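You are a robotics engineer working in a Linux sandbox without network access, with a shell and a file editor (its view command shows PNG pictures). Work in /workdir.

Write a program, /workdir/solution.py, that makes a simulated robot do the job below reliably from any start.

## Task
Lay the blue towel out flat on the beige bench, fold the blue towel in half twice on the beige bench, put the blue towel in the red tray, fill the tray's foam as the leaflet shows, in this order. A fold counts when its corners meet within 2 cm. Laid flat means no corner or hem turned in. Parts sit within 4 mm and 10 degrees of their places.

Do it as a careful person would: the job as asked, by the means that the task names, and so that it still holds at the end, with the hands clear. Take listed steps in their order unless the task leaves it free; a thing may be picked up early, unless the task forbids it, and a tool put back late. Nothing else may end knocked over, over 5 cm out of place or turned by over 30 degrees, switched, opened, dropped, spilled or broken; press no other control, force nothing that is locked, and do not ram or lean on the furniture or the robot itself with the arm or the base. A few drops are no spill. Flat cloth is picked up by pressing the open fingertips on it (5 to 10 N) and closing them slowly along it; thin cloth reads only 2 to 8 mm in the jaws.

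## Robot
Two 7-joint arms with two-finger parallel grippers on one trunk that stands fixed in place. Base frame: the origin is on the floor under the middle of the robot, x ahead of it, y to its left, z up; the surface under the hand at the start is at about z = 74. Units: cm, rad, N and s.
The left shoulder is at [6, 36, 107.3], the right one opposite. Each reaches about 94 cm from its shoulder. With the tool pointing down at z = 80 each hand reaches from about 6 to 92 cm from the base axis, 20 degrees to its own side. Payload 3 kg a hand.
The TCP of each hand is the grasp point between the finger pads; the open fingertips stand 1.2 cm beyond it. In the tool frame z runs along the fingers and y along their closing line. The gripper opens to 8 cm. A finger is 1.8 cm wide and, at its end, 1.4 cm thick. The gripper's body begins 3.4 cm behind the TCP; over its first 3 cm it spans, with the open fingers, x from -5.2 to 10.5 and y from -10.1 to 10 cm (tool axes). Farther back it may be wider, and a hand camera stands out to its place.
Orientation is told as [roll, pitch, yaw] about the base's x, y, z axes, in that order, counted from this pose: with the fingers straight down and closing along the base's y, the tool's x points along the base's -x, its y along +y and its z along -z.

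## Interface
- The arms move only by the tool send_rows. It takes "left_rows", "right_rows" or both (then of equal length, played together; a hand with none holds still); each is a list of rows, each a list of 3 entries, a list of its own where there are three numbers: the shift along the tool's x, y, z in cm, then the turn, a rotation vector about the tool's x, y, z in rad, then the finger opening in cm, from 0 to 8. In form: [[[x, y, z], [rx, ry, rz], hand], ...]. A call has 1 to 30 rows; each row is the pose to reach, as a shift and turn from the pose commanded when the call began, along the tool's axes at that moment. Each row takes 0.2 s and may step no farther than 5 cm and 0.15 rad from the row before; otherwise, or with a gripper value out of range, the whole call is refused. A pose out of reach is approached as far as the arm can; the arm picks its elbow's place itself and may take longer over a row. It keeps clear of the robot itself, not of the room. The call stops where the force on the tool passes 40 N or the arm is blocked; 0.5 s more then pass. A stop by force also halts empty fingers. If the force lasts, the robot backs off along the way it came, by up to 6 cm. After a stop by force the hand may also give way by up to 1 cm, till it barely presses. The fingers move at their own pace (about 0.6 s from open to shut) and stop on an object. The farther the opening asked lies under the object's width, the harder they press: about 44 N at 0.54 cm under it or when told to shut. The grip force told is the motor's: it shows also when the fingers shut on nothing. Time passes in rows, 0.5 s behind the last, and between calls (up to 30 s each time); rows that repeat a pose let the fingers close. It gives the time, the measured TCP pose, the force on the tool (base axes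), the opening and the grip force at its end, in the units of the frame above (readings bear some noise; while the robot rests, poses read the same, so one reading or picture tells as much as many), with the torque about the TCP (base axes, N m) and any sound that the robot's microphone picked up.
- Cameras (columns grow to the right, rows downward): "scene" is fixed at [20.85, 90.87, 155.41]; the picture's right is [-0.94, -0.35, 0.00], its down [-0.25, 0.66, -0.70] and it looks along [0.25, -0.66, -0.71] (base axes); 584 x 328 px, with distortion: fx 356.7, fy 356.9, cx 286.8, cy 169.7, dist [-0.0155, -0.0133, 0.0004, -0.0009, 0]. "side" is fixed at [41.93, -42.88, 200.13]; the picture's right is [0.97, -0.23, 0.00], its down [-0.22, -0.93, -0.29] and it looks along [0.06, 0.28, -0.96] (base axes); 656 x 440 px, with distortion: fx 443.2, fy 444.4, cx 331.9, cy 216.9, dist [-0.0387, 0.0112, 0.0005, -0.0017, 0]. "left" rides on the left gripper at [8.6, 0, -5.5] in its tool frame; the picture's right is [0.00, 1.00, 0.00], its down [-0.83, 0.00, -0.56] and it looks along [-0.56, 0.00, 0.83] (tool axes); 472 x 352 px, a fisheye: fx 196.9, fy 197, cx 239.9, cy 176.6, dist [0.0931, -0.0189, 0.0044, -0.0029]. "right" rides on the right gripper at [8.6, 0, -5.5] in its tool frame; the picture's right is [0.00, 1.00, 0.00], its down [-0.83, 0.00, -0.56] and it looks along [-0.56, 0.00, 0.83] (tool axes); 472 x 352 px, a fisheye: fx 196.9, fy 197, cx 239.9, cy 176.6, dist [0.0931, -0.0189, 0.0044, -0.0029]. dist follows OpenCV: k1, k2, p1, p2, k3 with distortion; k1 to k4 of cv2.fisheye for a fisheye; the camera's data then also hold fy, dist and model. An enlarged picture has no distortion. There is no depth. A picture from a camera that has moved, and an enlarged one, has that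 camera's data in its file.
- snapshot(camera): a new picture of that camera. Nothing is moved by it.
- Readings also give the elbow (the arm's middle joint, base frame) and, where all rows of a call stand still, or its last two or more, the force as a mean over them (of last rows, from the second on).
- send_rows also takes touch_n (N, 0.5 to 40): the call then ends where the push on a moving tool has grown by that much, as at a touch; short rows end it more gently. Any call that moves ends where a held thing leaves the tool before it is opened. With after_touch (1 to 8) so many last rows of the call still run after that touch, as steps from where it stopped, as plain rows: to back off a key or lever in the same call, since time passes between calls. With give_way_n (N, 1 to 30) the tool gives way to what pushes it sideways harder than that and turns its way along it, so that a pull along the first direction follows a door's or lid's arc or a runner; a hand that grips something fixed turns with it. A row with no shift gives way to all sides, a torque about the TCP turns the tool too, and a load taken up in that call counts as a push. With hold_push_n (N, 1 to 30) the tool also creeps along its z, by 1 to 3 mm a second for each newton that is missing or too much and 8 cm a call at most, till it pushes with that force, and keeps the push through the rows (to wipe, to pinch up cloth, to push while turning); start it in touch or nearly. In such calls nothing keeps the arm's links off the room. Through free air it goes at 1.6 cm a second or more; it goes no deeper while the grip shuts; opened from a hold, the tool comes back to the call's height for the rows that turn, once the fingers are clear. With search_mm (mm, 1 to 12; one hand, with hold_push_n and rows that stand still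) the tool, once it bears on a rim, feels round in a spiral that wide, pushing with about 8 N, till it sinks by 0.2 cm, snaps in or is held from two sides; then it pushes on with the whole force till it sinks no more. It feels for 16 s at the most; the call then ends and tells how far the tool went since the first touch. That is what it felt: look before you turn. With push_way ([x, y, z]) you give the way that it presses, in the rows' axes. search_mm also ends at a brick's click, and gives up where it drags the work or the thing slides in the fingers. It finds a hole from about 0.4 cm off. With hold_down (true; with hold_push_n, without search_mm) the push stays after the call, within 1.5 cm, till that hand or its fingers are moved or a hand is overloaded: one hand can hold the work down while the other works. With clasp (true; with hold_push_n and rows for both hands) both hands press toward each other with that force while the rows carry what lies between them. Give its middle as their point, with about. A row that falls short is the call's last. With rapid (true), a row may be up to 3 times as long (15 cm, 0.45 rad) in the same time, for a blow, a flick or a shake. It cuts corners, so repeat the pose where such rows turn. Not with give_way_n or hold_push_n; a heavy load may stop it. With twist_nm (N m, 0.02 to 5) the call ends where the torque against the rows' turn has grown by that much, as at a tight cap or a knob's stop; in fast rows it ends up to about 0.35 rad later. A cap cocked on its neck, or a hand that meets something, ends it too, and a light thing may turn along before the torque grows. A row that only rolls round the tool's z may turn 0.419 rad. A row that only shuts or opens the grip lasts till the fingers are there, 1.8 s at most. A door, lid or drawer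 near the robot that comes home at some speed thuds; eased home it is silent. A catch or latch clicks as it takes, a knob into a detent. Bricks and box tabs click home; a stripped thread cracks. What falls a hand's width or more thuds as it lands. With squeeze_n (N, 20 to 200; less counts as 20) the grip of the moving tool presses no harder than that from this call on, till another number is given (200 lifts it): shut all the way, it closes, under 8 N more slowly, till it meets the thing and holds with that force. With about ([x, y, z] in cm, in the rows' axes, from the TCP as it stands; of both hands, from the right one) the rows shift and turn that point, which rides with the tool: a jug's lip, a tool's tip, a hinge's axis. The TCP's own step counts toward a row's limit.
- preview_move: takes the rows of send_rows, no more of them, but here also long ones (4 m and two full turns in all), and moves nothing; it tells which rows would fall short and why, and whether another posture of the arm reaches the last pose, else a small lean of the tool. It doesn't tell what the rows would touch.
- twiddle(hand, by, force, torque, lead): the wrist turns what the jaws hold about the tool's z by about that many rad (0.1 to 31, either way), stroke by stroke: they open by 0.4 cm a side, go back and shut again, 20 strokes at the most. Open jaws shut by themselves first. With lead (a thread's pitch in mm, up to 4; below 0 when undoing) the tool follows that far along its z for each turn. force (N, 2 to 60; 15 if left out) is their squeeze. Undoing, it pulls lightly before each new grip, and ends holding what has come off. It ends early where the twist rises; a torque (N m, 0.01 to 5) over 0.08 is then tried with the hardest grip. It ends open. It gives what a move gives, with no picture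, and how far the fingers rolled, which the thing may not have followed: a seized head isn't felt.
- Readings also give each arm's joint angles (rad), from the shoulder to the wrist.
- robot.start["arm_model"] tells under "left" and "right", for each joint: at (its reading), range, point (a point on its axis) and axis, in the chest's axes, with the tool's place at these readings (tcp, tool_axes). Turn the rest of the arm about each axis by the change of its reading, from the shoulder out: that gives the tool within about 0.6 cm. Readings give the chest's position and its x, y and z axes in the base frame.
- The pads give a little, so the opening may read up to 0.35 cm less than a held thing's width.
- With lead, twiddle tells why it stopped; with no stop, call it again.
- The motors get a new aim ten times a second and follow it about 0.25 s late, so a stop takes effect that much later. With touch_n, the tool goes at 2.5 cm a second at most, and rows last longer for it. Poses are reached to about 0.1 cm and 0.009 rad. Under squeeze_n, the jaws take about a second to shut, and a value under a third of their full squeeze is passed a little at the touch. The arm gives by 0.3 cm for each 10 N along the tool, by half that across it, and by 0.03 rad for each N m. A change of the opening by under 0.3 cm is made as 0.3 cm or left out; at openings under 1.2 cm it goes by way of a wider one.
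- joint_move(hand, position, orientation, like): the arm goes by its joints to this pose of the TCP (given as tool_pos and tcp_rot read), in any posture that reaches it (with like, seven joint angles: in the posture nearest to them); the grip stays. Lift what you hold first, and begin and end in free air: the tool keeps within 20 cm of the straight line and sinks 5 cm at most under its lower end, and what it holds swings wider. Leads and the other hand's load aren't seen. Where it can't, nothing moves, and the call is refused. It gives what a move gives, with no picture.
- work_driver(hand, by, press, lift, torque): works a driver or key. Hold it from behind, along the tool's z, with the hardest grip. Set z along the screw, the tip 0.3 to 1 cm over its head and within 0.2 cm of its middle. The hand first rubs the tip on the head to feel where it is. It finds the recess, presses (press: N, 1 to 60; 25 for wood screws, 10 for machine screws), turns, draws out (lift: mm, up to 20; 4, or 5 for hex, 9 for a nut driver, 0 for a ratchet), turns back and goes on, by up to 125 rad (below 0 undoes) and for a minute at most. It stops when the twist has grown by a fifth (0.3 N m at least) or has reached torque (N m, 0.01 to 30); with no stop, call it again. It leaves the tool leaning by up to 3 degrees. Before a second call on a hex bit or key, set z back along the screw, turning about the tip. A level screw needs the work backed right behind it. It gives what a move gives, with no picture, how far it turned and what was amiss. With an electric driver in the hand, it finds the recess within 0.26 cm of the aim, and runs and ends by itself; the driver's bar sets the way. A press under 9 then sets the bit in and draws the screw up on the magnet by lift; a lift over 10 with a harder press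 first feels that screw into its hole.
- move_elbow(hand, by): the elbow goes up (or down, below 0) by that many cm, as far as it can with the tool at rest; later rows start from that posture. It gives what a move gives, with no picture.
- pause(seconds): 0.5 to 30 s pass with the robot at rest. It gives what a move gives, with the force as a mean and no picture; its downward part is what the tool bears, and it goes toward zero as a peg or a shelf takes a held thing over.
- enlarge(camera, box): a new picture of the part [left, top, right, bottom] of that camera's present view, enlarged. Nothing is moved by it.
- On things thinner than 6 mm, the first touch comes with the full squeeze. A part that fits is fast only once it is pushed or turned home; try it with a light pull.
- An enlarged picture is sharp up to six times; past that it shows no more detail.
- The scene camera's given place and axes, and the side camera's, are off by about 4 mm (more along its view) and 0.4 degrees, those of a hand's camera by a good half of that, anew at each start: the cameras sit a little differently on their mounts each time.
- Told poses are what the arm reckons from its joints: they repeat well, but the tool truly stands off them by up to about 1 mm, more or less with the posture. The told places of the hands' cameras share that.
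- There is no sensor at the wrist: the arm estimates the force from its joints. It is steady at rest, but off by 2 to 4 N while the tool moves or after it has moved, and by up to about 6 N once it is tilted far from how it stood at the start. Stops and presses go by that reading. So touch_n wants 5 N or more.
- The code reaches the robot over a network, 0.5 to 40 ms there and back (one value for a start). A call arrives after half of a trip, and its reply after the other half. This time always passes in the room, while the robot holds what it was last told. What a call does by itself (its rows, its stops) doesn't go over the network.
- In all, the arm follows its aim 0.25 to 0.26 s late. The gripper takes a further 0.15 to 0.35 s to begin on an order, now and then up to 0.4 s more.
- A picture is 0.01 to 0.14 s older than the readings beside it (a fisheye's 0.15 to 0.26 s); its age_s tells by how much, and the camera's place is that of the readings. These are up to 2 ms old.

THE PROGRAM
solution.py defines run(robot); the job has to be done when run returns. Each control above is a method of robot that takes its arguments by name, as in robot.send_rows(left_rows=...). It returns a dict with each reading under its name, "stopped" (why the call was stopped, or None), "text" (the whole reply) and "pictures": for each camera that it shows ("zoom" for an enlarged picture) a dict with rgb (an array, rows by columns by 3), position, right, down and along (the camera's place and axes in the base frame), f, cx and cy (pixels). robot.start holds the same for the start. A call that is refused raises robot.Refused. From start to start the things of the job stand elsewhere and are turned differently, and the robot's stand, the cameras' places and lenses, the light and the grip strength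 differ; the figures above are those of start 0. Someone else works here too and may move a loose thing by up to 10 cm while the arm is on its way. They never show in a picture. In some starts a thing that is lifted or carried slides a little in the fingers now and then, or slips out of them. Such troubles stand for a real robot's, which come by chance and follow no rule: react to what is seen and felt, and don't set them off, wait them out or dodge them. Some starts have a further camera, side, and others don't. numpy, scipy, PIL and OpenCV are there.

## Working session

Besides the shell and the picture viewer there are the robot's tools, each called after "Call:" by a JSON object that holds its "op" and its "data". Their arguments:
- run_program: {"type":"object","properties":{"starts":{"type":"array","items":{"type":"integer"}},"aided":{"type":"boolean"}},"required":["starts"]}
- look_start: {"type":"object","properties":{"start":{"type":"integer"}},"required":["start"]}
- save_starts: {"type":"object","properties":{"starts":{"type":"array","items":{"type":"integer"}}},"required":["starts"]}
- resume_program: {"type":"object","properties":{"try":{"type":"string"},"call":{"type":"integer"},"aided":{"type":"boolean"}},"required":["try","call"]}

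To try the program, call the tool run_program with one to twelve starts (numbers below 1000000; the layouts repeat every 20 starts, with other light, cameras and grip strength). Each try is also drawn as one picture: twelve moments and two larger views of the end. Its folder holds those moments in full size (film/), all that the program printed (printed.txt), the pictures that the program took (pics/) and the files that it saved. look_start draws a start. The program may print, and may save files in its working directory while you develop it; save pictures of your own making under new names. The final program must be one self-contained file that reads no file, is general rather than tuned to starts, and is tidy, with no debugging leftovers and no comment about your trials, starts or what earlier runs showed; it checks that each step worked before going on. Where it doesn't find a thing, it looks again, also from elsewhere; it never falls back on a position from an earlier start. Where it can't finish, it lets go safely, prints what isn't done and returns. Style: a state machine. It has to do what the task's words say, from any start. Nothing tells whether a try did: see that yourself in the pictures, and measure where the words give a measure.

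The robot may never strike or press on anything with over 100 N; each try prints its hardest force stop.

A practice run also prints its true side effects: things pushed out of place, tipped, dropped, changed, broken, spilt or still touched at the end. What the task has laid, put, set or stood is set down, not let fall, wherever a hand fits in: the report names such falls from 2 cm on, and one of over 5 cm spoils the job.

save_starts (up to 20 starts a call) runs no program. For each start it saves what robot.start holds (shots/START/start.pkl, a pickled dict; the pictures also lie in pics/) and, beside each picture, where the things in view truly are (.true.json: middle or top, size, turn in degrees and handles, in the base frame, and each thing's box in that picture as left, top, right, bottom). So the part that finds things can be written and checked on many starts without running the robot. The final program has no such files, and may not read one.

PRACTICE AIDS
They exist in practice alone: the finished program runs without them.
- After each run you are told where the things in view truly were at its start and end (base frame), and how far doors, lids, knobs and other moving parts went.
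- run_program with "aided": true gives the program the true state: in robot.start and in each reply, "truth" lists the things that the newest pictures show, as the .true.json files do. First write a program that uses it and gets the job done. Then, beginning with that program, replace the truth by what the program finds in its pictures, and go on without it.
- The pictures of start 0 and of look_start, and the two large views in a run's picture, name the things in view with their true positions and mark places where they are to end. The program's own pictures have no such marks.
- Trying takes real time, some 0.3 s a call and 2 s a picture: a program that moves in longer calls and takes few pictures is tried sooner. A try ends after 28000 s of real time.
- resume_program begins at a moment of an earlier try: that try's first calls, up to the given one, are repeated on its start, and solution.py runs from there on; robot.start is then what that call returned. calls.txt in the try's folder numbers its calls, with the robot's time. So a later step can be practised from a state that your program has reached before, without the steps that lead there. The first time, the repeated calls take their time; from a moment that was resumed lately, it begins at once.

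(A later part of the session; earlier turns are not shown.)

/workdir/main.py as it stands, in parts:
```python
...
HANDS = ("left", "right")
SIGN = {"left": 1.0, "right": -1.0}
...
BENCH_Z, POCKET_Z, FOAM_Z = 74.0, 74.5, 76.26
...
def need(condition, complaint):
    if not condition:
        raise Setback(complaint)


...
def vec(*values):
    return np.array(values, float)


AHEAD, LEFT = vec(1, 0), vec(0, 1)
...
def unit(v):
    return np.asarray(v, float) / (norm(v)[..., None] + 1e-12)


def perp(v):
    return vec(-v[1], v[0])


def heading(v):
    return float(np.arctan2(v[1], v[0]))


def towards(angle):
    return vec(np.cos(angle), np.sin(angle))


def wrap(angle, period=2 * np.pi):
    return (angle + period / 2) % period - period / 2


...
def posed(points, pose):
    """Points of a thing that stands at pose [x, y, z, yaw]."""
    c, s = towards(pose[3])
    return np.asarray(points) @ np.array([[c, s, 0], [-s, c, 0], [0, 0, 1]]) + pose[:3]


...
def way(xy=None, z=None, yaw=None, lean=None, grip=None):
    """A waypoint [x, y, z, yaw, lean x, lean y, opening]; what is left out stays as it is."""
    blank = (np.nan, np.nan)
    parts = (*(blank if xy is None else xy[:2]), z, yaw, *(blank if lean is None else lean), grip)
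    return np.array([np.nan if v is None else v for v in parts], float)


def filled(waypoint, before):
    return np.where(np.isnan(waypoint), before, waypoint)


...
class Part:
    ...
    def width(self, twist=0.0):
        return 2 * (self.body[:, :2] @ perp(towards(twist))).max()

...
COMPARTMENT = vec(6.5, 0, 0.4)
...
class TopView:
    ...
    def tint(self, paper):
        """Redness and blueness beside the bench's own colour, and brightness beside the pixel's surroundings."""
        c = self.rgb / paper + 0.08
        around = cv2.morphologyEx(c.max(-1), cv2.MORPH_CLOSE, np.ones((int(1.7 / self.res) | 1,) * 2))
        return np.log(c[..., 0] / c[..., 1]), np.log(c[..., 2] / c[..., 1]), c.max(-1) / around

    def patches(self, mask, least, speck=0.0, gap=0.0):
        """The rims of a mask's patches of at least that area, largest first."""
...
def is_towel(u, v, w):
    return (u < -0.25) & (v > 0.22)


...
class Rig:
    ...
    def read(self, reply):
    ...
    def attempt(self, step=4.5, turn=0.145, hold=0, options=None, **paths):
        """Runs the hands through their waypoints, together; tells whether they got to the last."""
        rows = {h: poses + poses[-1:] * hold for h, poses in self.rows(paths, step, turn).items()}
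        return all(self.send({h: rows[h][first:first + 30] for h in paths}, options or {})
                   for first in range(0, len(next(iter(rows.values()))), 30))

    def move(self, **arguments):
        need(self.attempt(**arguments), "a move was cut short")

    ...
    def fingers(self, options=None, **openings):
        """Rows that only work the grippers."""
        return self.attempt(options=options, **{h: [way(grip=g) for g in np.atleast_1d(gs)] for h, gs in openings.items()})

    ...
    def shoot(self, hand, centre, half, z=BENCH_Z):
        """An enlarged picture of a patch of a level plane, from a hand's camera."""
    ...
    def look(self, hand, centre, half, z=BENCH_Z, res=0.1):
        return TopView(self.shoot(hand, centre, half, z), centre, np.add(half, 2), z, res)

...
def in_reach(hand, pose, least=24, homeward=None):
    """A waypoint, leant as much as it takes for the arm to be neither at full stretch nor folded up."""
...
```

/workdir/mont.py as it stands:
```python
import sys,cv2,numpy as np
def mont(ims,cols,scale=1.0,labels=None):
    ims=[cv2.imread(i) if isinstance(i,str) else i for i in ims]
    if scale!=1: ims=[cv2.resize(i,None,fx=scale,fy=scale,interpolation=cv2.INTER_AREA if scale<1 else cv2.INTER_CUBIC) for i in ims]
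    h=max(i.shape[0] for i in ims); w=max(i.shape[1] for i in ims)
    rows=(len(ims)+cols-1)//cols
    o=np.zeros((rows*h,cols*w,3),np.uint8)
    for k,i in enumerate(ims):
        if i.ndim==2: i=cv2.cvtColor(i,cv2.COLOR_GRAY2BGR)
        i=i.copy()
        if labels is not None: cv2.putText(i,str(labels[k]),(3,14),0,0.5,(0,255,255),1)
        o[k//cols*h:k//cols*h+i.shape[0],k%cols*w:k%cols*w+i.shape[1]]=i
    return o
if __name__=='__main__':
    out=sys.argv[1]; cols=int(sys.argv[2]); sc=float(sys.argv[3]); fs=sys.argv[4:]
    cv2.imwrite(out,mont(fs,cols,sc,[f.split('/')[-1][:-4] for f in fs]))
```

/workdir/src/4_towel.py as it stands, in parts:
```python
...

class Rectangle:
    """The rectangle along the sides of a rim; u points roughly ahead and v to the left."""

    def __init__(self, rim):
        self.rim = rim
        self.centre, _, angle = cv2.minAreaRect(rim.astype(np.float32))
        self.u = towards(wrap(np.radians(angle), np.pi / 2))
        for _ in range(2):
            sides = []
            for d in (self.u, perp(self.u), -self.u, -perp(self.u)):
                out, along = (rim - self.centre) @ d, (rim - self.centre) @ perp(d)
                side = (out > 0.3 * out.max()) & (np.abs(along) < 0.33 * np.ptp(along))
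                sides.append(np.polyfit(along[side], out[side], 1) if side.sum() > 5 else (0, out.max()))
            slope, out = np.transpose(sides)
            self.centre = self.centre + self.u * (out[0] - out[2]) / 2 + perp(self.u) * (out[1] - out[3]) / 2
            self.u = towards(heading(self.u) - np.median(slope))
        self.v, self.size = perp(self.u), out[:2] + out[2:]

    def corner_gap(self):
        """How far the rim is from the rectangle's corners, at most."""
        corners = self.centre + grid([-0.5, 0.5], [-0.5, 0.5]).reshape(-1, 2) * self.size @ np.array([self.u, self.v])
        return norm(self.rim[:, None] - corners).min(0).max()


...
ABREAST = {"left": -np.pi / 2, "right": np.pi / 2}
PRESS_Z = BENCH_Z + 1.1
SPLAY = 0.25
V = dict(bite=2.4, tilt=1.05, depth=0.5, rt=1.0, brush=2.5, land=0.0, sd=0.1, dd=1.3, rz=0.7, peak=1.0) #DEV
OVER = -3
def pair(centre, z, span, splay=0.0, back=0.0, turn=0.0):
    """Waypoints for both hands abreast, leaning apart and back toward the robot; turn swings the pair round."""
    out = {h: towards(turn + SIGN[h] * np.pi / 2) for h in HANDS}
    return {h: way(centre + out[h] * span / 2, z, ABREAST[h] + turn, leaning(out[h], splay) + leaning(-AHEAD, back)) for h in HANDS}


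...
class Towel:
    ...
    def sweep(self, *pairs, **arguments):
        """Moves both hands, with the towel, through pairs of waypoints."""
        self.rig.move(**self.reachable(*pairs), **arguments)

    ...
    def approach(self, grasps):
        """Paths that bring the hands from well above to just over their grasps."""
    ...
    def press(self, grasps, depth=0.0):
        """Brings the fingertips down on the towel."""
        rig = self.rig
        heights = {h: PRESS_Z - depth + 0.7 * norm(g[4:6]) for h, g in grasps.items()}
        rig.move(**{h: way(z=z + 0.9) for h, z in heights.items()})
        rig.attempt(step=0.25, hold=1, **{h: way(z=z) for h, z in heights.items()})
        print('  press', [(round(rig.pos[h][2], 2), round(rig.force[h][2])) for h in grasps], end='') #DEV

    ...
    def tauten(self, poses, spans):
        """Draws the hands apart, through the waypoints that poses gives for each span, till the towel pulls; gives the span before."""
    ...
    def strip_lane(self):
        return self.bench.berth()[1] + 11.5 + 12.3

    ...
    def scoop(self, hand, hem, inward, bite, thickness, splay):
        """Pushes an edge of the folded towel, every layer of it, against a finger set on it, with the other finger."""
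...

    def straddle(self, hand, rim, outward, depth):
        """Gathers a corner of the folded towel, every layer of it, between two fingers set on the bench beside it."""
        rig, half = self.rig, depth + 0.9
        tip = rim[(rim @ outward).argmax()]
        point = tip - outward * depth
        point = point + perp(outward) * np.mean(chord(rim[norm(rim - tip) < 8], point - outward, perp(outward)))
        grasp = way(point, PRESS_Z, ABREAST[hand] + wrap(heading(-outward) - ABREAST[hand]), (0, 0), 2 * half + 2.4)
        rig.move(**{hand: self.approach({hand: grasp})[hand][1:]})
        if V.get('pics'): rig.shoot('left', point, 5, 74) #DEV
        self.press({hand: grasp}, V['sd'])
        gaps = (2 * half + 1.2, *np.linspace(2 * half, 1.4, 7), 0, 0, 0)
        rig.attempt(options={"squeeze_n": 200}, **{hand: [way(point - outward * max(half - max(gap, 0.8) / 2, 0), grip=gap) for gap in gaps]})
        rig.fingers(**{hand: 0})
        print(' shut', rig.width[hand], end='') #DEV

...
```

```bash
cd /workdir; cat devrun.py dev.py build.py lg.sh last.py solution.py; cat runs/051_start173/solution.py
```

```text
import sys,traceback,pickle,os
import main
from main import *
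from dev import Spy
def guard(robot,go):
    r=Spy(robot)
    try:
        j=Job(r); j.r=r; go(j,r)
    except Setback as e: print('ABORT',e)
    except Exception: print(traceback.format_exc())
def save(j,r):
    b,t=j.bench,j.towel
    S=dict(aim={h:a.copy() for h,a in j.rig.aim.items()},trim=j.rig.trim,mount=j.rig.mount,bench={k:v for k,v in vars(b).items() if k not in('rig','parts','seated')},parts={p.name:q for p,q in b.parts.items()},seated=[p.name for p in b.seated],towel=dict(centre=t.centre,lane=t.lane))
    pickle.dump(S,open('state%d.pkl'%r.n,'wb')); return '@%d t%.0f'%(r.n,r.t)
def restore(j,run,n):
    S=pickle.load(open('/workdir/runs/%s_start%d/state%d.pkl'%(run,j.r.no,n),'rb')); P={p.name:p for p in LEAFLET_ORDER}
    j.rig.aim,j.rig.trim,j.rig.mount=S['aim'],S['trim'],S['mount']; vars(j.bench).update(S['bench']); vars(j.towel).update(S['towel'])
    j.bench.parts={P[k]:q for k,q in S['parts'].items()}; j.bench.seated=[P[k] for k in S['seated']]
def variant(V):
    p='/workdir/tmp/count'; n=int(open(p).read()); open(p,'w').write(str(n+1)); print('variant',n,V[n%len(V)]); return V[n%len(V)]
def flatinfo(j,r,tag,rim):
    R=Rectangle(rim); r.tw(tag); r.keep(tag,(rim,j.towel.last.rgb.astype(np.uint8),j.towel.last.origin))
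    C=[R.centre+R.u*a*R.size[0]/2+R.v*b*R.size[1]/2 for a,b in((-1,1),(-1,-1),(1,-1),(1,1))]
    print('   F',folds_shown(rim),R.size,'fill %.3f'%(area(rim)/R.size.prod()),'gaps',np.round([norm(rim-c).min() for c in C],1),'c',R.centre-[r.edge,j.towel.lane],'%.2f'%heading(R.u),save(j,r)); return R
def retry(j,f,n=3):
    for k in range(n):
        try: return f()
        except Setback as e:
            print('SETBACK',e)
            if k==n-1: raise
            for h in HANDS: j.rig.fingers(**{h:min(8,max(j.rig.aim[h][6],j.rig.width[h]+1))}); j.rig.attempt(**{h:way(z=max(88,j.rig.aim[h][2]))})
import re,sys,os,time,pickle
import numpy as np
np.set_printoptions(precision=2,suppress=True,legacy='1.25',linewidth=200)
class Spy:
    """logs every call"""
    def __init__(s,robot):
        s._r=robot; s.start=robot.start; s.Refused=robot.Refused; s.truth={}; s.n=0; s.t0=time.time(); s.t=0
        s.f=open('calls.log','w',buffering=1); s._see(robot.start)
        s.no=int(re.findall(r'start(\d+)',os.getcwd())[-1])
        s.T=pickle.load(open('/workdir/data/truth.pkl','rb'))[s.no%20]
        s.edge=s.T['beige bench_top']['top'][0]-23.75; s.ty=s.T['red tray']['centre'][1]+11.5; s.o=np.array([s.edge,s.ty,74])
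        if 'left' not in s.start.get('pictures',{}) or 'right' not in s.start['pictures']:
            s.start=dict(s.start); s.start['pictures']={}
            for c in('left','right'): q=robot.snapshot(camera=c); s._see(q); s.start['pictures'].update(q['pictures'])
            s.start.setdefault('arm_model',pickle.load(open('/workdir/shots/0/start.pkl','rb'))['arm_model'])
        sys.stdout=open('log.txt','w',buffering=1)
    def _see(s,r):
        for t in r.get('truth',[]): s.truth[t['name']+('_top' if 'top' in t else '')]=t
    def __getattr__(s,name):
        fn=getattr(s._r,name)
        def call(**kw):
            r=fn(**kw); s._see(r); s.n+=1
            o=' '.join(f'{k}={v}' for k,v in kw.items() if not k.endswith('rows'))
            hs=[h for h in('left','right') if h+'_rows' in kw or kw.get('hand')==h]
            l=f"{s.n} {name} {o}"
            if 'left_tool_pos' in r:
                s.t=r['time']; l+=f" t{r['time']}"
                for h in hs: l+=f" |{h[0]}{len(kw.get(h+'_rows',[]))} {r[h+'_tool_pos']} {np.round(r[h+'_tcp_rot'],2).tolist()} w{r[h+'_gripper_width']} F{r[h+'_ft_force']} q{np.round(r[h+'_joint angles'],1).tolist()}"
            known=('tool_pos','tcp_rot','ft_force','torque:','gripper_width','grip_force','joint angles','elbow:','joints allow','chest ','time:','mean force','stops so far','stops so')
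            ex=[x for x in r['text'].split('\n') if x.strip() and not any(k in x for k in known)] if name not in('snapshot','enlarge') else []
            if ex:
                l+=' !! '+' / '.join(ex)
                if name!='preview_move' and 'changed by as much' not in ex[0] and 'since the first touch' not in ex[0]: print(f'  !!{s.n}',re.sub(r' out of reach, approached as far as the arm can| \(the readings are from after the stop\)|; the commanded pose is now the measured one|the force on the tool passed its| \(1 is at the shoulder\)','',' / '.join(ex))[:150])
            s.f.write(l.replace(', ',',')+'\n')
            return r
        return call
    def tw(s,tag):
        t=s.truth.get('blue towel')
        if t: print(f"[{tag}] #{s.n} t{s.t:.0f}/{time.time()-s.t0:.0f}",' '.join('(%.1f %.1f %.1f)'%tuple(np.array(c)-s.o) for c in t.get('own_corners')),t.get('lies_open'),'top %.1f'%(t.get('top_z')-74),s.meet())
        else: print(f"[{tag}] #{s.n} t{s.t:.0f}/{time.time()-s.t0:.0f}")
    def meet(s):
        o=s.own(); d=sorted(np.linalg.norm(o[i]-o[k]) for i in range(4) for k in range(i))
        return 'MEET %.1f'%d[-1] if d[-1]<8 else 'meet %.1f'%d[1] if d[1]<8 else ''
    def own(s): return np.array(s.truth['blue towel']['own_corners'])[:,:2]
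    def keep(s,name,obj): pickle.dump((obj,s.truth),open(name+'.pkl','wb'))

def load(f):
    import json,cv2
    c=json.load(open(f[:-3]+'json')); c={k:(np.array(v) if isinstance(v,list) else v) for k,v in c.items()}; c['rgb']=cv2.imread(f)[...,::-1].copy(); return c
import glob,sys,re
src='\n\n'.join(open(f).read().rstrip()+'\n' for f in sorted(glob.glob('/workdir/src/*.py')))
open('/workdir/main.py','w').write(src)
if 'final' in sys.argv:
    out=''.join(l for l in src.splitlines(True) if '#DEV' not in l and 'DBG' not in l)
    open('/workdir/solution.py','w').write(out)
#!/bin/bash
for d in $(ls -d runs/$1* | sort -t t -k3 -n); do echo == ${d#runs/}; grep -v '^ *!![0-9]* stops so far[^/]*$' $d/log.txt | sed 's/ *!![0-9]* stops so far[^/]*$//; s/stops so far[^/]*\///' | grep -E "${2:-.}" | cut -c1-${3:-200}; done
import glob,cv2,sys
from mont import mont
# last.py n cols size runs...
n,cols,sz=map(int,sys.argv[1:4]); ims=[]
for d in sys.argv[4:]:
  for dd in sorted(glob.glob(f'runs/{d}*'),key=lambda d:(d[:8],int(d.split('start')[1]))):
    f=sorted(x for x in glob.glob(dd+'/pics/*.png') if '/000_' not in x)[-n:]
    for x in f:
        i=cv2.imread(x); k=sz/max(i.shape[:2]); i=cv2.resize(i,None,fx=k,fy=k,interpolation=cv2.INTER_AREA); cv2.putText(i,dd.split('start')[1]+':'+x.split('/')[-1][:3],(3,14),0,.45,(0,255,255),1); ims.append(i)
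    if n==cols: ims+=[ims[0]*0]*(n-len(f))
cv2.imwrite('tmp/a.png',mont(ims,cols))
import sys
sys.path.insert(0,'/workdir')
from devrun import *
def run(robot): guard(robot,go)
def go(j,r):
    t=j.towel; rig=j.rig; restore(j,'049',{153:72,158:106}[r.no]); main.V['pics']=1
    v=rig.look('right',t.centre,21,74.2); rim=evened(v.patches(is_towel(*v.tint(j.bench.paper['right'])),30)[0])
    t.fold_twice(rim); rim=t.view(13,105); flatinfo(j,r,'fold2',rim)
import sys
sys.path.insert(0,'/workdir')
from devrun import *
def run(robot): guard(robot,go)
def go(j,r):
    main.V['pics']=1
    j.survey(); retry(j,j.clear); retry(j,j.make_room); t=j.towel; b=j.bench
    rim=t.view(); r.tw('heap'); print(save(j,r)); t.spread(rim); rim=t.view(); flatinfo(j,r,'laid',rim); t.draw_out(rim); rim=t.view(); flatinfo(j,r,'flat',rim)
    t.fold_once(rim); rim=t.view(); flatinfo(j,r,'fold1',rim)
    t.fold_twice(rim); rim=t.view(13,105); flatinfo(j,r,'fold2',rim)
    if norm(b.berth()-b.tray)>1.5: b.slide_tray(b.berth()); rim=t.view(13,105); flatinfo(j,r,'berth',rim)
    t.stow(rim); rim=t.view(13,105); flatinfo(j,r,'stowed',rim)
```

```bash
cd /workdir; ./lg.sh 053; ./lg.sh 052; ls runs/053_start153/pics | tail; tail -32 runs/053_start153/calls.log | cut -c1-260; nproc; python -c "import mujoco" 
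```

```text
== 053_start153
  press [(75.22, 6)]  !!7 stopped in row 1 (left hand):  limit at 40 N
 shut 0.32 up 0.3
[left] #10 t145/66 (35.8 23.9 0.3) (35.6 23.7 0.1) (5.3 21.0 1.3) (5.4 20.6 1.4) 0.46 top 3.5 meet 0.4
  press 75.55 6 shut 75.63 8 0.78 scooped [0.29, 0.18]
[lifted] #16 t153/118 (35.6 23.8 0.3) (35.5 23.5 0.1) (7.4 21.1 3.8) (7.5 20.7 3.8) 0.43 top 5.8 meet 0.4
[open] #20 t162/179 (35.8 23.8 0.3) (35.5 23.5 0.1) (36.3 21.5 1.2) (38.5 19.7 3.8) 0.24 top 4.4 MEET 5.0
[fold2] #24 t170/209 (35.8 23.8 0.3) (35.5 23.5 0.1) (37.0 21.6 0.8) (40.1 19.5 1.8) 0.26 top 3.6 MEET 6.2
   F 2 [17.75 16.41] fill 0.978 gaps [0.4 1.  1.4 2.5] c [29.66  3.41] -0.09 @24 t170
== 052_start153
  press [(75.34, 9)] shut 0.7 up 0.36
  press 75.54 7 shut 75.54 7 0.0  !!13 stopped in row 3 (right hand): the held thing left the tool
ABORT a move was cut short
100_zoom.json
100_zoom.png
108_zoom.json
108_zoom.png
115_zoom.json
115_zoom.png
120_zoom.json
120_zoom.png
125_zoom.json
125_zoom.png
1 enlarge camera=right box=[142,28,336,218]
2 send_rows  t131.5 |l12 [38.22,-1.8,95.91] [0.0,0.0,-0.78] w8.0 F[-0.3,-0.9,0.2] q[-0.7,0.5,1.6,2.3,-0.7,0.9,0.6] |r12 [46.77,-28.9,91.95] [0.0,-0.25,1.58] w7.96 F[-0.6,0.7,0.4] q[-1.6,1.2,1.6,2.6,-1.2,1.1,-0.7]
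3 send_rows  t133.1 |l5 [39.32,-5.12,77.01] [0.0,0.0,-0.77] w6.79 F[-1.2,-1.5,1.5] q[-0.0,0.8,0.9,2.2,-1.1,0.7,0.8]
4 enlarge camera=left box=[131,94,346,273]
5 send_rows  t134.6 |l1 [39.3,-5.28,75.96] [0.0,0.0,-0.77] w6.79 F[1.6,-0.5,-0.9] q[-0.0,0.8,0.8,2.2,-1.1,0.7,0.8]
6 send_rows  t136.1 |l5 [39.31,-5.31,75.22] [0.0,0.0,-0.77] w6.78 F[-0.9,0.3,6.1] q[0.0,0.8,0.8,2.2,-1.1,0.7,0.8]
7 send_rows squeeze_n=200 t137.1 |l11 [39.39,-5.29,75.36] [0.0,0.0,-0.76] w5.59 F[0.4,-1.5,0.7] q[0.0,0.8,0.8,2.2,-1.1,0.7,0.8] !! stopped in row 1 (left hand): the force on the tool passed its limit at 40 N (the readings are from after the stop); the commande
8 send_rows  t142.6 |l1 [39.33,-5.25,75.23] [0.0,0.0,-0.77] w0.32 F[-1.7,-1.8,0.0] q[0.0,0.8,0.8,2.2,-1.1,0.7,0.8]
9 send_rows  t144.6 |l7 [41.37,-6.67,76.02] [0.0,-0.3,-1.56] w0.3 F[-0.6,-1.2,0.3] q[-0.2,1.0,0.9,2.2,-1.3,0.4,0.1]
10 enlarge camera=right box=[51,84,323,231]
11 send_rows  t147.2 |r7 [39.29,-19.11,76.52] [-0.05,-0.25,1.59] w3.38 F[0.6,0.7,1.1] q[-1.3,1.2,1.1,2.7,-1.8,0.8,-0.2]
12 send_rows  t149.0 |r6 [39.28,-19.17,75.55] [-0.05,-0.25,1.59] w3.38 F[-0.2,-1.6,6.5] q[-1.2,1.2,1.1,2.6,-1.8,0.8,-0.2]
13 send_rows squeeze_n=200 t151.1 |r8 [40.54,-19.07,75.63] [-0.12,-0.25,1.6] w0.78 F[-4.4,-1.4,8.0] q[-1.2,1.2,1.1,2.6,-1.9,0.8,-0.2]
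14 send_rows  t151.8 |r1 [40.55,-19.07,75.63] [-0.12,-0.25,1.6] w0.78 F[-4.3,-1.3,8.0] q[-1.2,1.2,1.1,2.6,-1.9,0.8,-0.2]
15 send_rows  t153.3 |l5 [43.41,-6.64,78.43] [0.0,-0.25,-1.55] w0.29 F[-0.1,-1.9,1.1] q[-0.2,0.9,0.9,2.1,-1.2,0.5,0.0] |r5 [42.82,-19.11,78.8] [0.0,-0.25,1.58] w0.18 F[-0.6,-0.2,0.0] q[-1.2,1.2,1.2,2.6,-1.6,0.8,-0.3]
16 enlarge camera=left box=[109,166,374,260]
17 send_rows  t159.3 |l27 [68.9,-6.27,77.03] [-0.0,-0.25,-1.55] w0.3 F[0.4,-1.1,2.1] q[-0.1,1.3,0.9,1.3,-0.9,0.9,-0.6] |r27 [70.38,-18.69,77.21] [0.0,-0.25,1.58] w0.18 F[-0.7,-2.4,1.0] q[-0.8,1.4,1.2,1.7,-1.3,1.0,-0.8]
18 send_rows  t160.4 |l3 [68.97,-6.19,76.4] [0.0,-0.25,-1.55] w0.3 F[0.3,-0.2,1.9] q[-0.1,1.3,0.9,1.3,-0.9,0.8,-0.6] |r3 [70.48,-18.73,76.82] [-0.0,-0.25,1.58] w0.18 F[1.5,0.1,9.1] q[-0.7,1.4,1.2,1.7,-1.3,1.0,-0.8]
19 send_rows  t162.1 |l6 [70.94,-6.2,76.36] [-0.0,-0.25,-1.55] w3.99 F[-2.1,-1.0,0.9] q[-0.0,1.4,0.9,1.2,-0.9,0.9,-0.7] |r6 [72.35,-18.71,76.47] [0.01,-0.25,1.58] w3.98 F[-0.4,-1.1,1.1] q[-0.7,1.5,1.2,1.6,-1.3,1.1,-0.9]
20 enlarge camera=left box=[110,167,377,261]
21 send_rows  t163.7 |l5 [73.41,-6.15,76.37] [-0.0,-0.25,-1.55] w3.99 F[-0.8,-0.8,0.4] q[0.0,1.4,0.9,1.0,-0.9,1.0,-0.8] |r5 [74.86,-18.66,76.4] [0.01,-0.25,1.59] w3.98 F[1.5,-0.5,0.5] q[-0.6,1.5,1.2,1.4,-1.2,1.0,-0.9]
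22 send_rows  t166.9 |l13 [45.91,22.15,107.73] [-0.0,-0.0,-0.9] w8.0 F[-0.1,-1.8,0.3] q[-1.7,0.8,2.1,2.4,-0.6,1.3,-0.0] |r13 [55.45,-26.13,93.97] [0.01,0.0,1.58] w3.98 F[0.5,-1.3,0.2] q[-1.3,1.0,1.6,2.3,-1.1,1.2,-0.7]
23 send_rows  t170.1 |r13 [64.11,-12.07,97.24] [-0.0,0.3,-0.0] w7.96 F[1.4,-0.8,1.5] q[-0.5,0.9,1.2,1.5,-0.6,1.5,0.8]
24 enlarge camera=right box=[157,72,323,228]
2
```

```bash
cd /workdir; python - <<'E'
import cv2,glob
from mont import mont
f=sorted(glob.glob('runs/053_start153/pics/*.png'))
print(f)
ims=[cv2.imread(x) for x in f[-5:]]
print([i.shape for i in ims])
ims=[cv2.resize(i,None,fx=760/i.shape[1],fy=760/i.shape[1]) for i in ims]
cv2.imwrite('tmp/a.png',mont(ims,2))
E
cat runs/053_start153/pics/120_zoom.true.json 2>/dev/null | head -50; ls runs/053_start153 runs/053_start153/film
```

```text
['runs/053_start153/pics/094_zoom.png', 'runs/053_start153/pics/095_left.png', 'runs/053_start153/pics/096_right.png', 'runs/053_start153/pics/097_zoom.png', 'runs/053_start153/pics/100_zoom.png', 'runs/053_start153/pics/108_zoom.png', 'runs/053_start153/pics/115_zoom.png', 'runs/053_start153/pics/120_zoom.png', 'runs/053_start153/pics/125_zoom.png']
[(472, 472, 3), (472, 472, 3), (472, 472, 3), (472, 472, 3), (472, 472, 3)]
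runs/053_start153:
calls.log
calls.txt
film
film.png
fold2.pkl
log.txt
pics
printed.txt
solution.py
state24.pkl

runs/053_start153/film:
00_128s.png
01_135s.png
02_135s.png
03_143s.png
04_143s.png
05_151s.png
06_151s.png
07_159s.png
08_159s.png
09_170s.png
10_170s.png
11_170s.png
```

View /workdir/tmp/a.png

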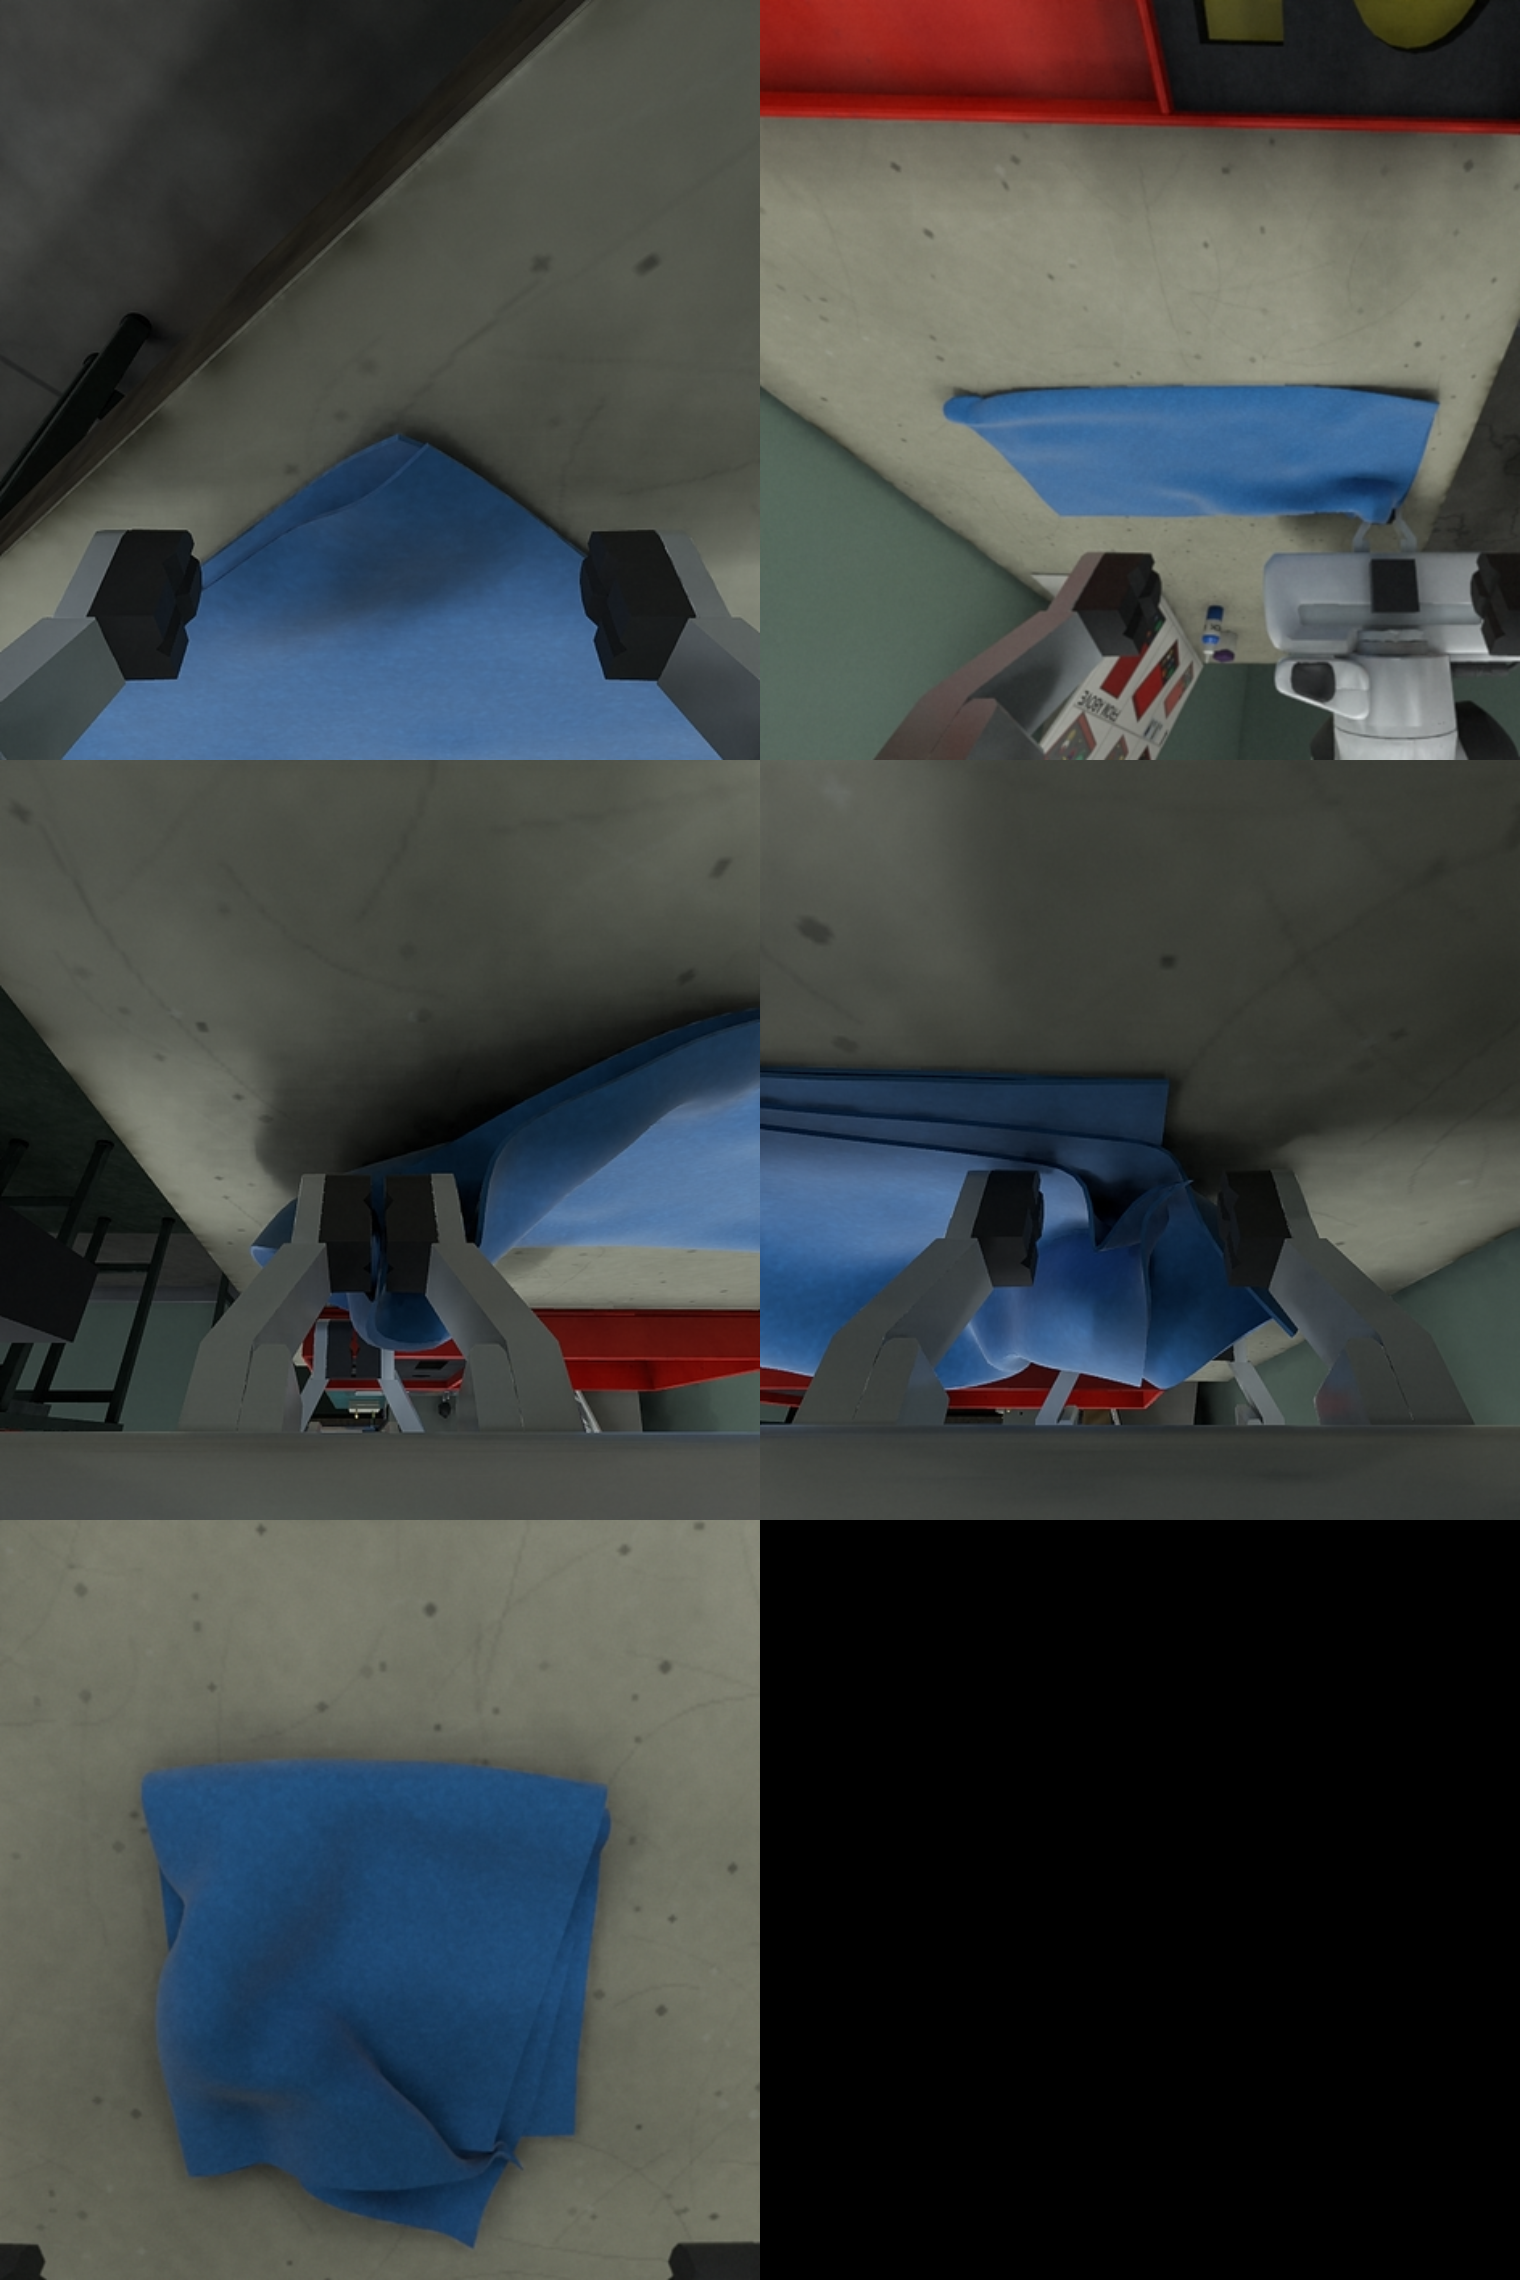

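```bash
cd /workdir; cp src/4_towel.py tmp/4_towel_classic.py; python - <<'E'
s=open('src/4_towel.py').read()
i=s.index('    def straddle(self')
s=s[:i]+'''    def straddle(self, hand, tip, outward, depth):
        """Gathers a corner of the folded towel, every layer of it, between two fingers set on the bench beside it."""
        rig, half = self.rig, depth + 0.9
        grasp = way(tip - outward * depth, PRESS_Z, ABREAST[hand] + wrap(heading(-outward) - ABREAST[hand]), (0, 0), min(2 * half + 2.6, 8))
        rig.move(**{hand: self.approach({hand: grasp})[hand][1:]})
        self.press({hand: grasp}, V['sd'])
        rig.fingers({"squeeze_n": 200}, **{hand: [*np.linspace(grasp[6], 1.4, 8)[1:], 0, 0, 0]})
        rig.fingers(**{hand: 0})
        print(' shut', rig.width[hand], end='') #DEV

    def end_in_view(self, hand, middle, along):
        """The corners of the towel's near end, as a hand's camera sees them about where they are expected."""
        view = self.rig.look(hand, middle + along * 2, (7, 12), BENCH_Z + 0.25, 0.07)
        rims = view.patches(is_towel(*view.tint(self.bench.paper[hand])) & ((view.xy - middle) @ along < 6), 8)
        need(rims, "the towel's end is not in sight")
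        return near_corners(rims[0], along)

    def take_end(self, rim, depth, thickness):
        """Takes the near end of the folded towel by its corners, one hand after the other."""
        rig, box = self.rig, Rectangle(rim)
        corners, level = near_corners(rim, box.u), pair(box.centre, 92, 0, SPLAY, turn=heading(box.u))
        rig.move(left=way(corners["left"] + box.v * 4, 96, -np.pi / 4, (0, 0)),
                 right=in_reach("right", filled(way(corners["right"] + box.u * 6 - box.v * 9), level["right"]), 27))
        self.straddle("left", corners["left"], unit(box.v - box.u), depth)
        rig.move(left=[way(z=PRESS_Z + 0.8), way(rig.aim["left"][:2] + box.v * 0.5, PRESS_Z + 1.0, level["left"][3], level["left"][4:6] * 1.2)])
        print(' up', rig.width['left']) #DEV
        need(rig.width["left"] > 0.12, "the left hand missed the towel")
        corner = self.end_in_view("right", (corners["left"] + corners["right"]) / 2, box.u)["right"]
        rig.robot.tw('left'); print('   right corner moved', corner - corners["right"]) #DEV
        self.scoop("right", corner + box.v * 1.6, box.u, V['bite'], thickness, SPLAY)
        rig.move(step=1.0, **{h: way(rig.aim[h][:2] + box.u, BENCH_Z + 4.5) for h in HANDS})
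        print(' scooped', [rig.width[h] for h in HANDS]) #DEV
        need(min(rig.width.values()) > 0.12, "a hand missed the towel")
        return (rig.aim["left"][:2] - rig.aim["right"][:2]) @ box.v

    def put_end(self, corners, depth, thickness):
        """Sets the held end down with its corners at given places, and lets go with one hand after the other."""
        rig, v = self.rig, unit(corners["left"] - corners["right"])
        u, z = -perp(v), PRESS_Z + 0.5 + thickness
        places = {"left": corners["left"] + (u - v) * depth * 0.707 + u * V['lx'] + v * V['ly'], "right": corners["right"] + u * V['rx'] + v * 1.6}
        level = pair(corners["left"], 0, 0, SPLAY, turn=heading(u))
        self.sweep(*({h: filled(way(places[h] + u * ahead, z + up), level[h]) for h in HANDS} for ahead, up in ((5.5, 7), (1.5, 2.5), (0, 0.9))), step=1.5)
        rig.attempt(step=0.3, right=way(z=z + 0.3))
        if V.get('pics'): rig.shoot('left', rig.aim['left'], 6, 75); rig.robot.tw('down') #DEV
        rig.attempt(hold=1, right=[way(places["right"] - u * gap / 2, grip=gap) for gap in np.linspace(0.2, 1, 5) * 3.4])
        rig.move(right=[way(z=z + 4), in_reach("right", filled(way(places["right"] + u * 4 - v * 9, 90), rig.aim["right"]), 27)])
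        rig.move(left=way(yaw=heading(u - v), lean=(0, 0)))
        rig.attempt(step=0.3, left=way(z=z))
        if V.get('pics'): rig.shoot('right', rig.aim['left'][:2] + u * 5 - v * 5, 10, 75); rig.robot.tw('turned') #DEV
        rig.attempt(hold=1, left=[way(grip=gap) for gap in np.linspace(0.2, 1, 6) * 7])
        if V.get('pics'): rig.shoot('left', rig.aim['left'], 6, 75); rig.robot.tw('open') #DEV
        self.centre = (corners["left"] + corners["right"]) / 2 + u * 8.3

    def fold_twice(self, rim):
        """Hangs the doubled towel by one end, trails half of it out on the bench and lays the held half back over that."""
        span = self.take_end(rim, V['dd'], 0.24)
        end = vec(max(self.bench.edge + 5, 34), self.strip_lane())

        def held(x, z, span):
            return pair(end + AHEAD * x, z, span, SPLAY)

        self.sweep(held(6, 92, span - 1), held(5, 108, span - 1), step=3)
        span = self.tauten(lambda s: held(5, 108, s), span + vec(-1, -0.3, 0.4, 1.1, 1.8))
        self.sweep(held(-3, 107.5, span), step=2, hold=4)
        if V.get('pics'): self.rig.robot.enlarge(camera='scene', box=[200, 20, 480, 260]); self.rig.robot.tw('hung') #DEV
        self.sweep(*(held(x, z, span) for x, z in ((-2, 103.8), (2, 101.3), (10.7, 94), (25, 85), (21, 87), (15, 87.5))), step=2, hold=1)
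        corners = self.end_in_view("left", end, AHEAD)
        self.rig.robot.tw('half'); print('   end', [c - self.rig.robot.o[:2] for c in corners.values()], end - self.rig.robot.o[:2]) #DEV
        self.put_end(corners, V['dd'], 0.3)

    # ----- stowing

    def stow(self, rim):
        """Takes the folded towel by its open end and lays it in the tray's compartment."""
        span = self.take_end(rim, V['d4'], 0.5)
        turn = self.bench.tray[3]
        end, u = posed(COMPARTMENT - vec(7.8, 0, 0), self.bench.tray)[:2], towards(turn)

        def held(x, z, span):
            return pair(end + u * x, z, span, SPLAY, turn=turn)

        self.sweep(pair(Rectangle(rim).centre, 88, span - 0.5, SPLAY), pair(Rectangle(rim).centre + AHEAD * 4, 95, span - 0.5, SPLAY), step=2.5)
        self.sweep(held(14, 95, span - 0.5))
        span = self.tauten(lambda s: held(14, 95, s), span + vec(-0.5, 0.2, 0.9, 1.6))
        self.sweep(held(17.5, 92, span), step=2, hold=3)
        self.sweep(*(held(x, z, span) for x, z in ((16.5, 88.5), (12.5, 86))), step=2)
        self.put_end({h: end + perp(u) * SIGN[h] * 8.2 for h in HANDS}, V['d4'], 0.7)
'''
s=s.replace('''class Rectangle:''','''def near_corners(rim, along):
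    """The two corners of a rim at the near end of a direction."""
    return {h: rim[(rim @ (SIGN[h] * perp(along) - along)).argmax()] for h in HANDS}


class Rectangle:''')
s=s.replace("V = dict(bite=2.4, tilt=1.05, depth=0.5, rt=1.0, brush=2.5, land=0.0, sd=0.1, dd=1.3, rz=0.7, peak=1.0)","V = dict(bite=2.4, tilt=1.05, depth=0.5, sd=0.0, dd=1.1, d4=2.0, lx=0.0, ly=0.0, rx=2.0)")
open('src/4_towel.py','w').write(s)
E
python build.py; cat solution.py
```

```text
import sys
sys.path.insert(0,'/workdir')
from devrun import *
def run(robot): guard(robot,go)
def go(j,r):
    t=j.towel; rig=j.rig; restore(j,'049',{153:72,158:106}[r.no]); main.V['pics']=1
    v=rig.look('right',t.centre,21,74.2); rim=evened(v.patches(is_towel(*v.tint(j.bench.paper['right'])),30)[0])
    t.fold_twice(rim); rim=t.view(13,105); flatinfo(j,r,'fold2',rim)
```

Call:
{"op": "resume_program", "data": {"try": "049_start153", "call": 72, "aided": true}}

```text
start 153: the program ran to its end; ended at 184 s after 38 calls; force stops 0; side effects: none; picture: runs/054_start153/film.png
truly, at the start (base frame, cm): blue towel middle [61.5, -11.7, 75.9], its own corners [[65.2, -10.1, 74.1], [70.9, -15.6, 75.6], [65.6, -23.0, 75.1], [52.7, -3.4, 74.1]], 31% lying open; beige bench top [59.7, -7.0, 74.0], turned -90.0 degrees; red tray top [63.0, -39.0, 74.4], turned -90.0 degrees; grease tin middle [50.2, 22.5, 75.8], turned 7.0 degrees; oil bottle middle [42.0, 32.1, 78.3], turned -12.0 degrees; threadlock bottle middle [61.6, 21.7, 77.5], turned 20.0 degrees; bit case middle [49.5, 34.5, 76.1], turned -66.0 degrees; earplug case middle [62.0, 33.5, 76.0], turned 24.0 degrees; air coupling middle [41.5, 38.9, 76.1], turned 105.0 degrees; leaflet middle [75.8, 31.4, 88.3], turned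 -94.0 degrees; red tray middle [56.5, -39.0, 75.5], turned -90.0 degrees
truly, at the end (base frame, cm): blue towel middle [48.8, -9.1, 74.6], its own corners [[42.6, 0.5, 74.1], [41.2, -2.2, 74.2], [42.9, -0.5, 74.6], [43.2, -0.4, 74.3]], 27% lying open; beige bench top [59.7, -7.0, 74.0], turned -90.0 degrees; red tray top [63.0, -46.4, 74.4], turned -90.0 degrees; grease tin middle [50.2, 22.5, 75.8], turned 7.0 degrees; oil bottle middle [42.0, 32.1, 78.3], turned -12.0 degrees; threadlock bottle middle [61.6, 21.7, 77.5], turned 20.0 degrees; bit case middle [49.5, 34.5, 76.1], turned -66.0 degrees; earplug case middle [62.0, 33.5, 76.0], turned 24.0 degrees; air coupling middle [41.5, 38.9, 76.1], turned 105.0 degrees; leaflet middle [75.8, 31.4, 88.3], turned -94.0 degrees; red tray middle [56.5, -46.3, 75.5], turned -90.0 degrees
```

```bash
cd /workdir; ./lg.sh 054; python last.py 8 4 480 054
```

```text
== 054_start153
  press [(75.29, 9)] shut 0.26 up 0.26
[left] #9 t141/72 (34.2 24.7 0.2) (34.3 24.1 0.1) (2.9 22.7 1.5) (3.0 22.5 1.1) 0.47 top 3.6 meet 0.6
   right corner moved [-1.1   2.15]
  press 75.56 8 shut 75.73 12 0.66 scooped [0.26, 0.23]
  span 13.3 [0 1 1 9]
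[hung] #21 t158/191 (1.9 26.7 4.6) (0.3 25.8 3.7) (1.5 21.5 32.8) (1.6 21.3 32.5) 0.08 top 34.8 MEET 5.4
[half] #23 t164/243 (6.6 28.0 0.1) (5.3 25.3 0.2) (19.5 21.6 12.9) (19.6 21.4 12.5) 0.3 top 14.9 meet 3.0
   end [array([ 6.84, 27.68]), array([ 3.83, 10.53])] [ 4.53 15.22]
[down] #26 t169/282 (6.6 28.0 0.1) (5.3 25.3 0.2) (7.2 26.3 2.3) (7.3 26.1 1.9) 0.27 top 4.0 MEET 3.0
[turned] #31 t175/331 (6.6 28.0 0.1) (5.3 25.3 0.2) (7.4 26.9 1.3) (7.4 26.9 0.9) 0.27 top 3.2 MEET 3.0
[open] #33 t178/345 (6.6 28.0 0.1) (5.2 25.3 0.2) (6.9 27.0 0.6) (7.2 27.1 0.3) 0.27 top 3.1 MEET 3.0
[fold2] #36 t184/359 (6.6 28.0 0.1) (5.2 25.3 0.2) (6.9 27.0 0.6) (7.2 27.1 0.3) 0.27 top 3.1 MEET 3.0
   F 2 [16.99 17.52] fill 0.991 gaps [1.  0.1 1.  0.2] c [13.02  6.37] -0.13 @36 t184
```

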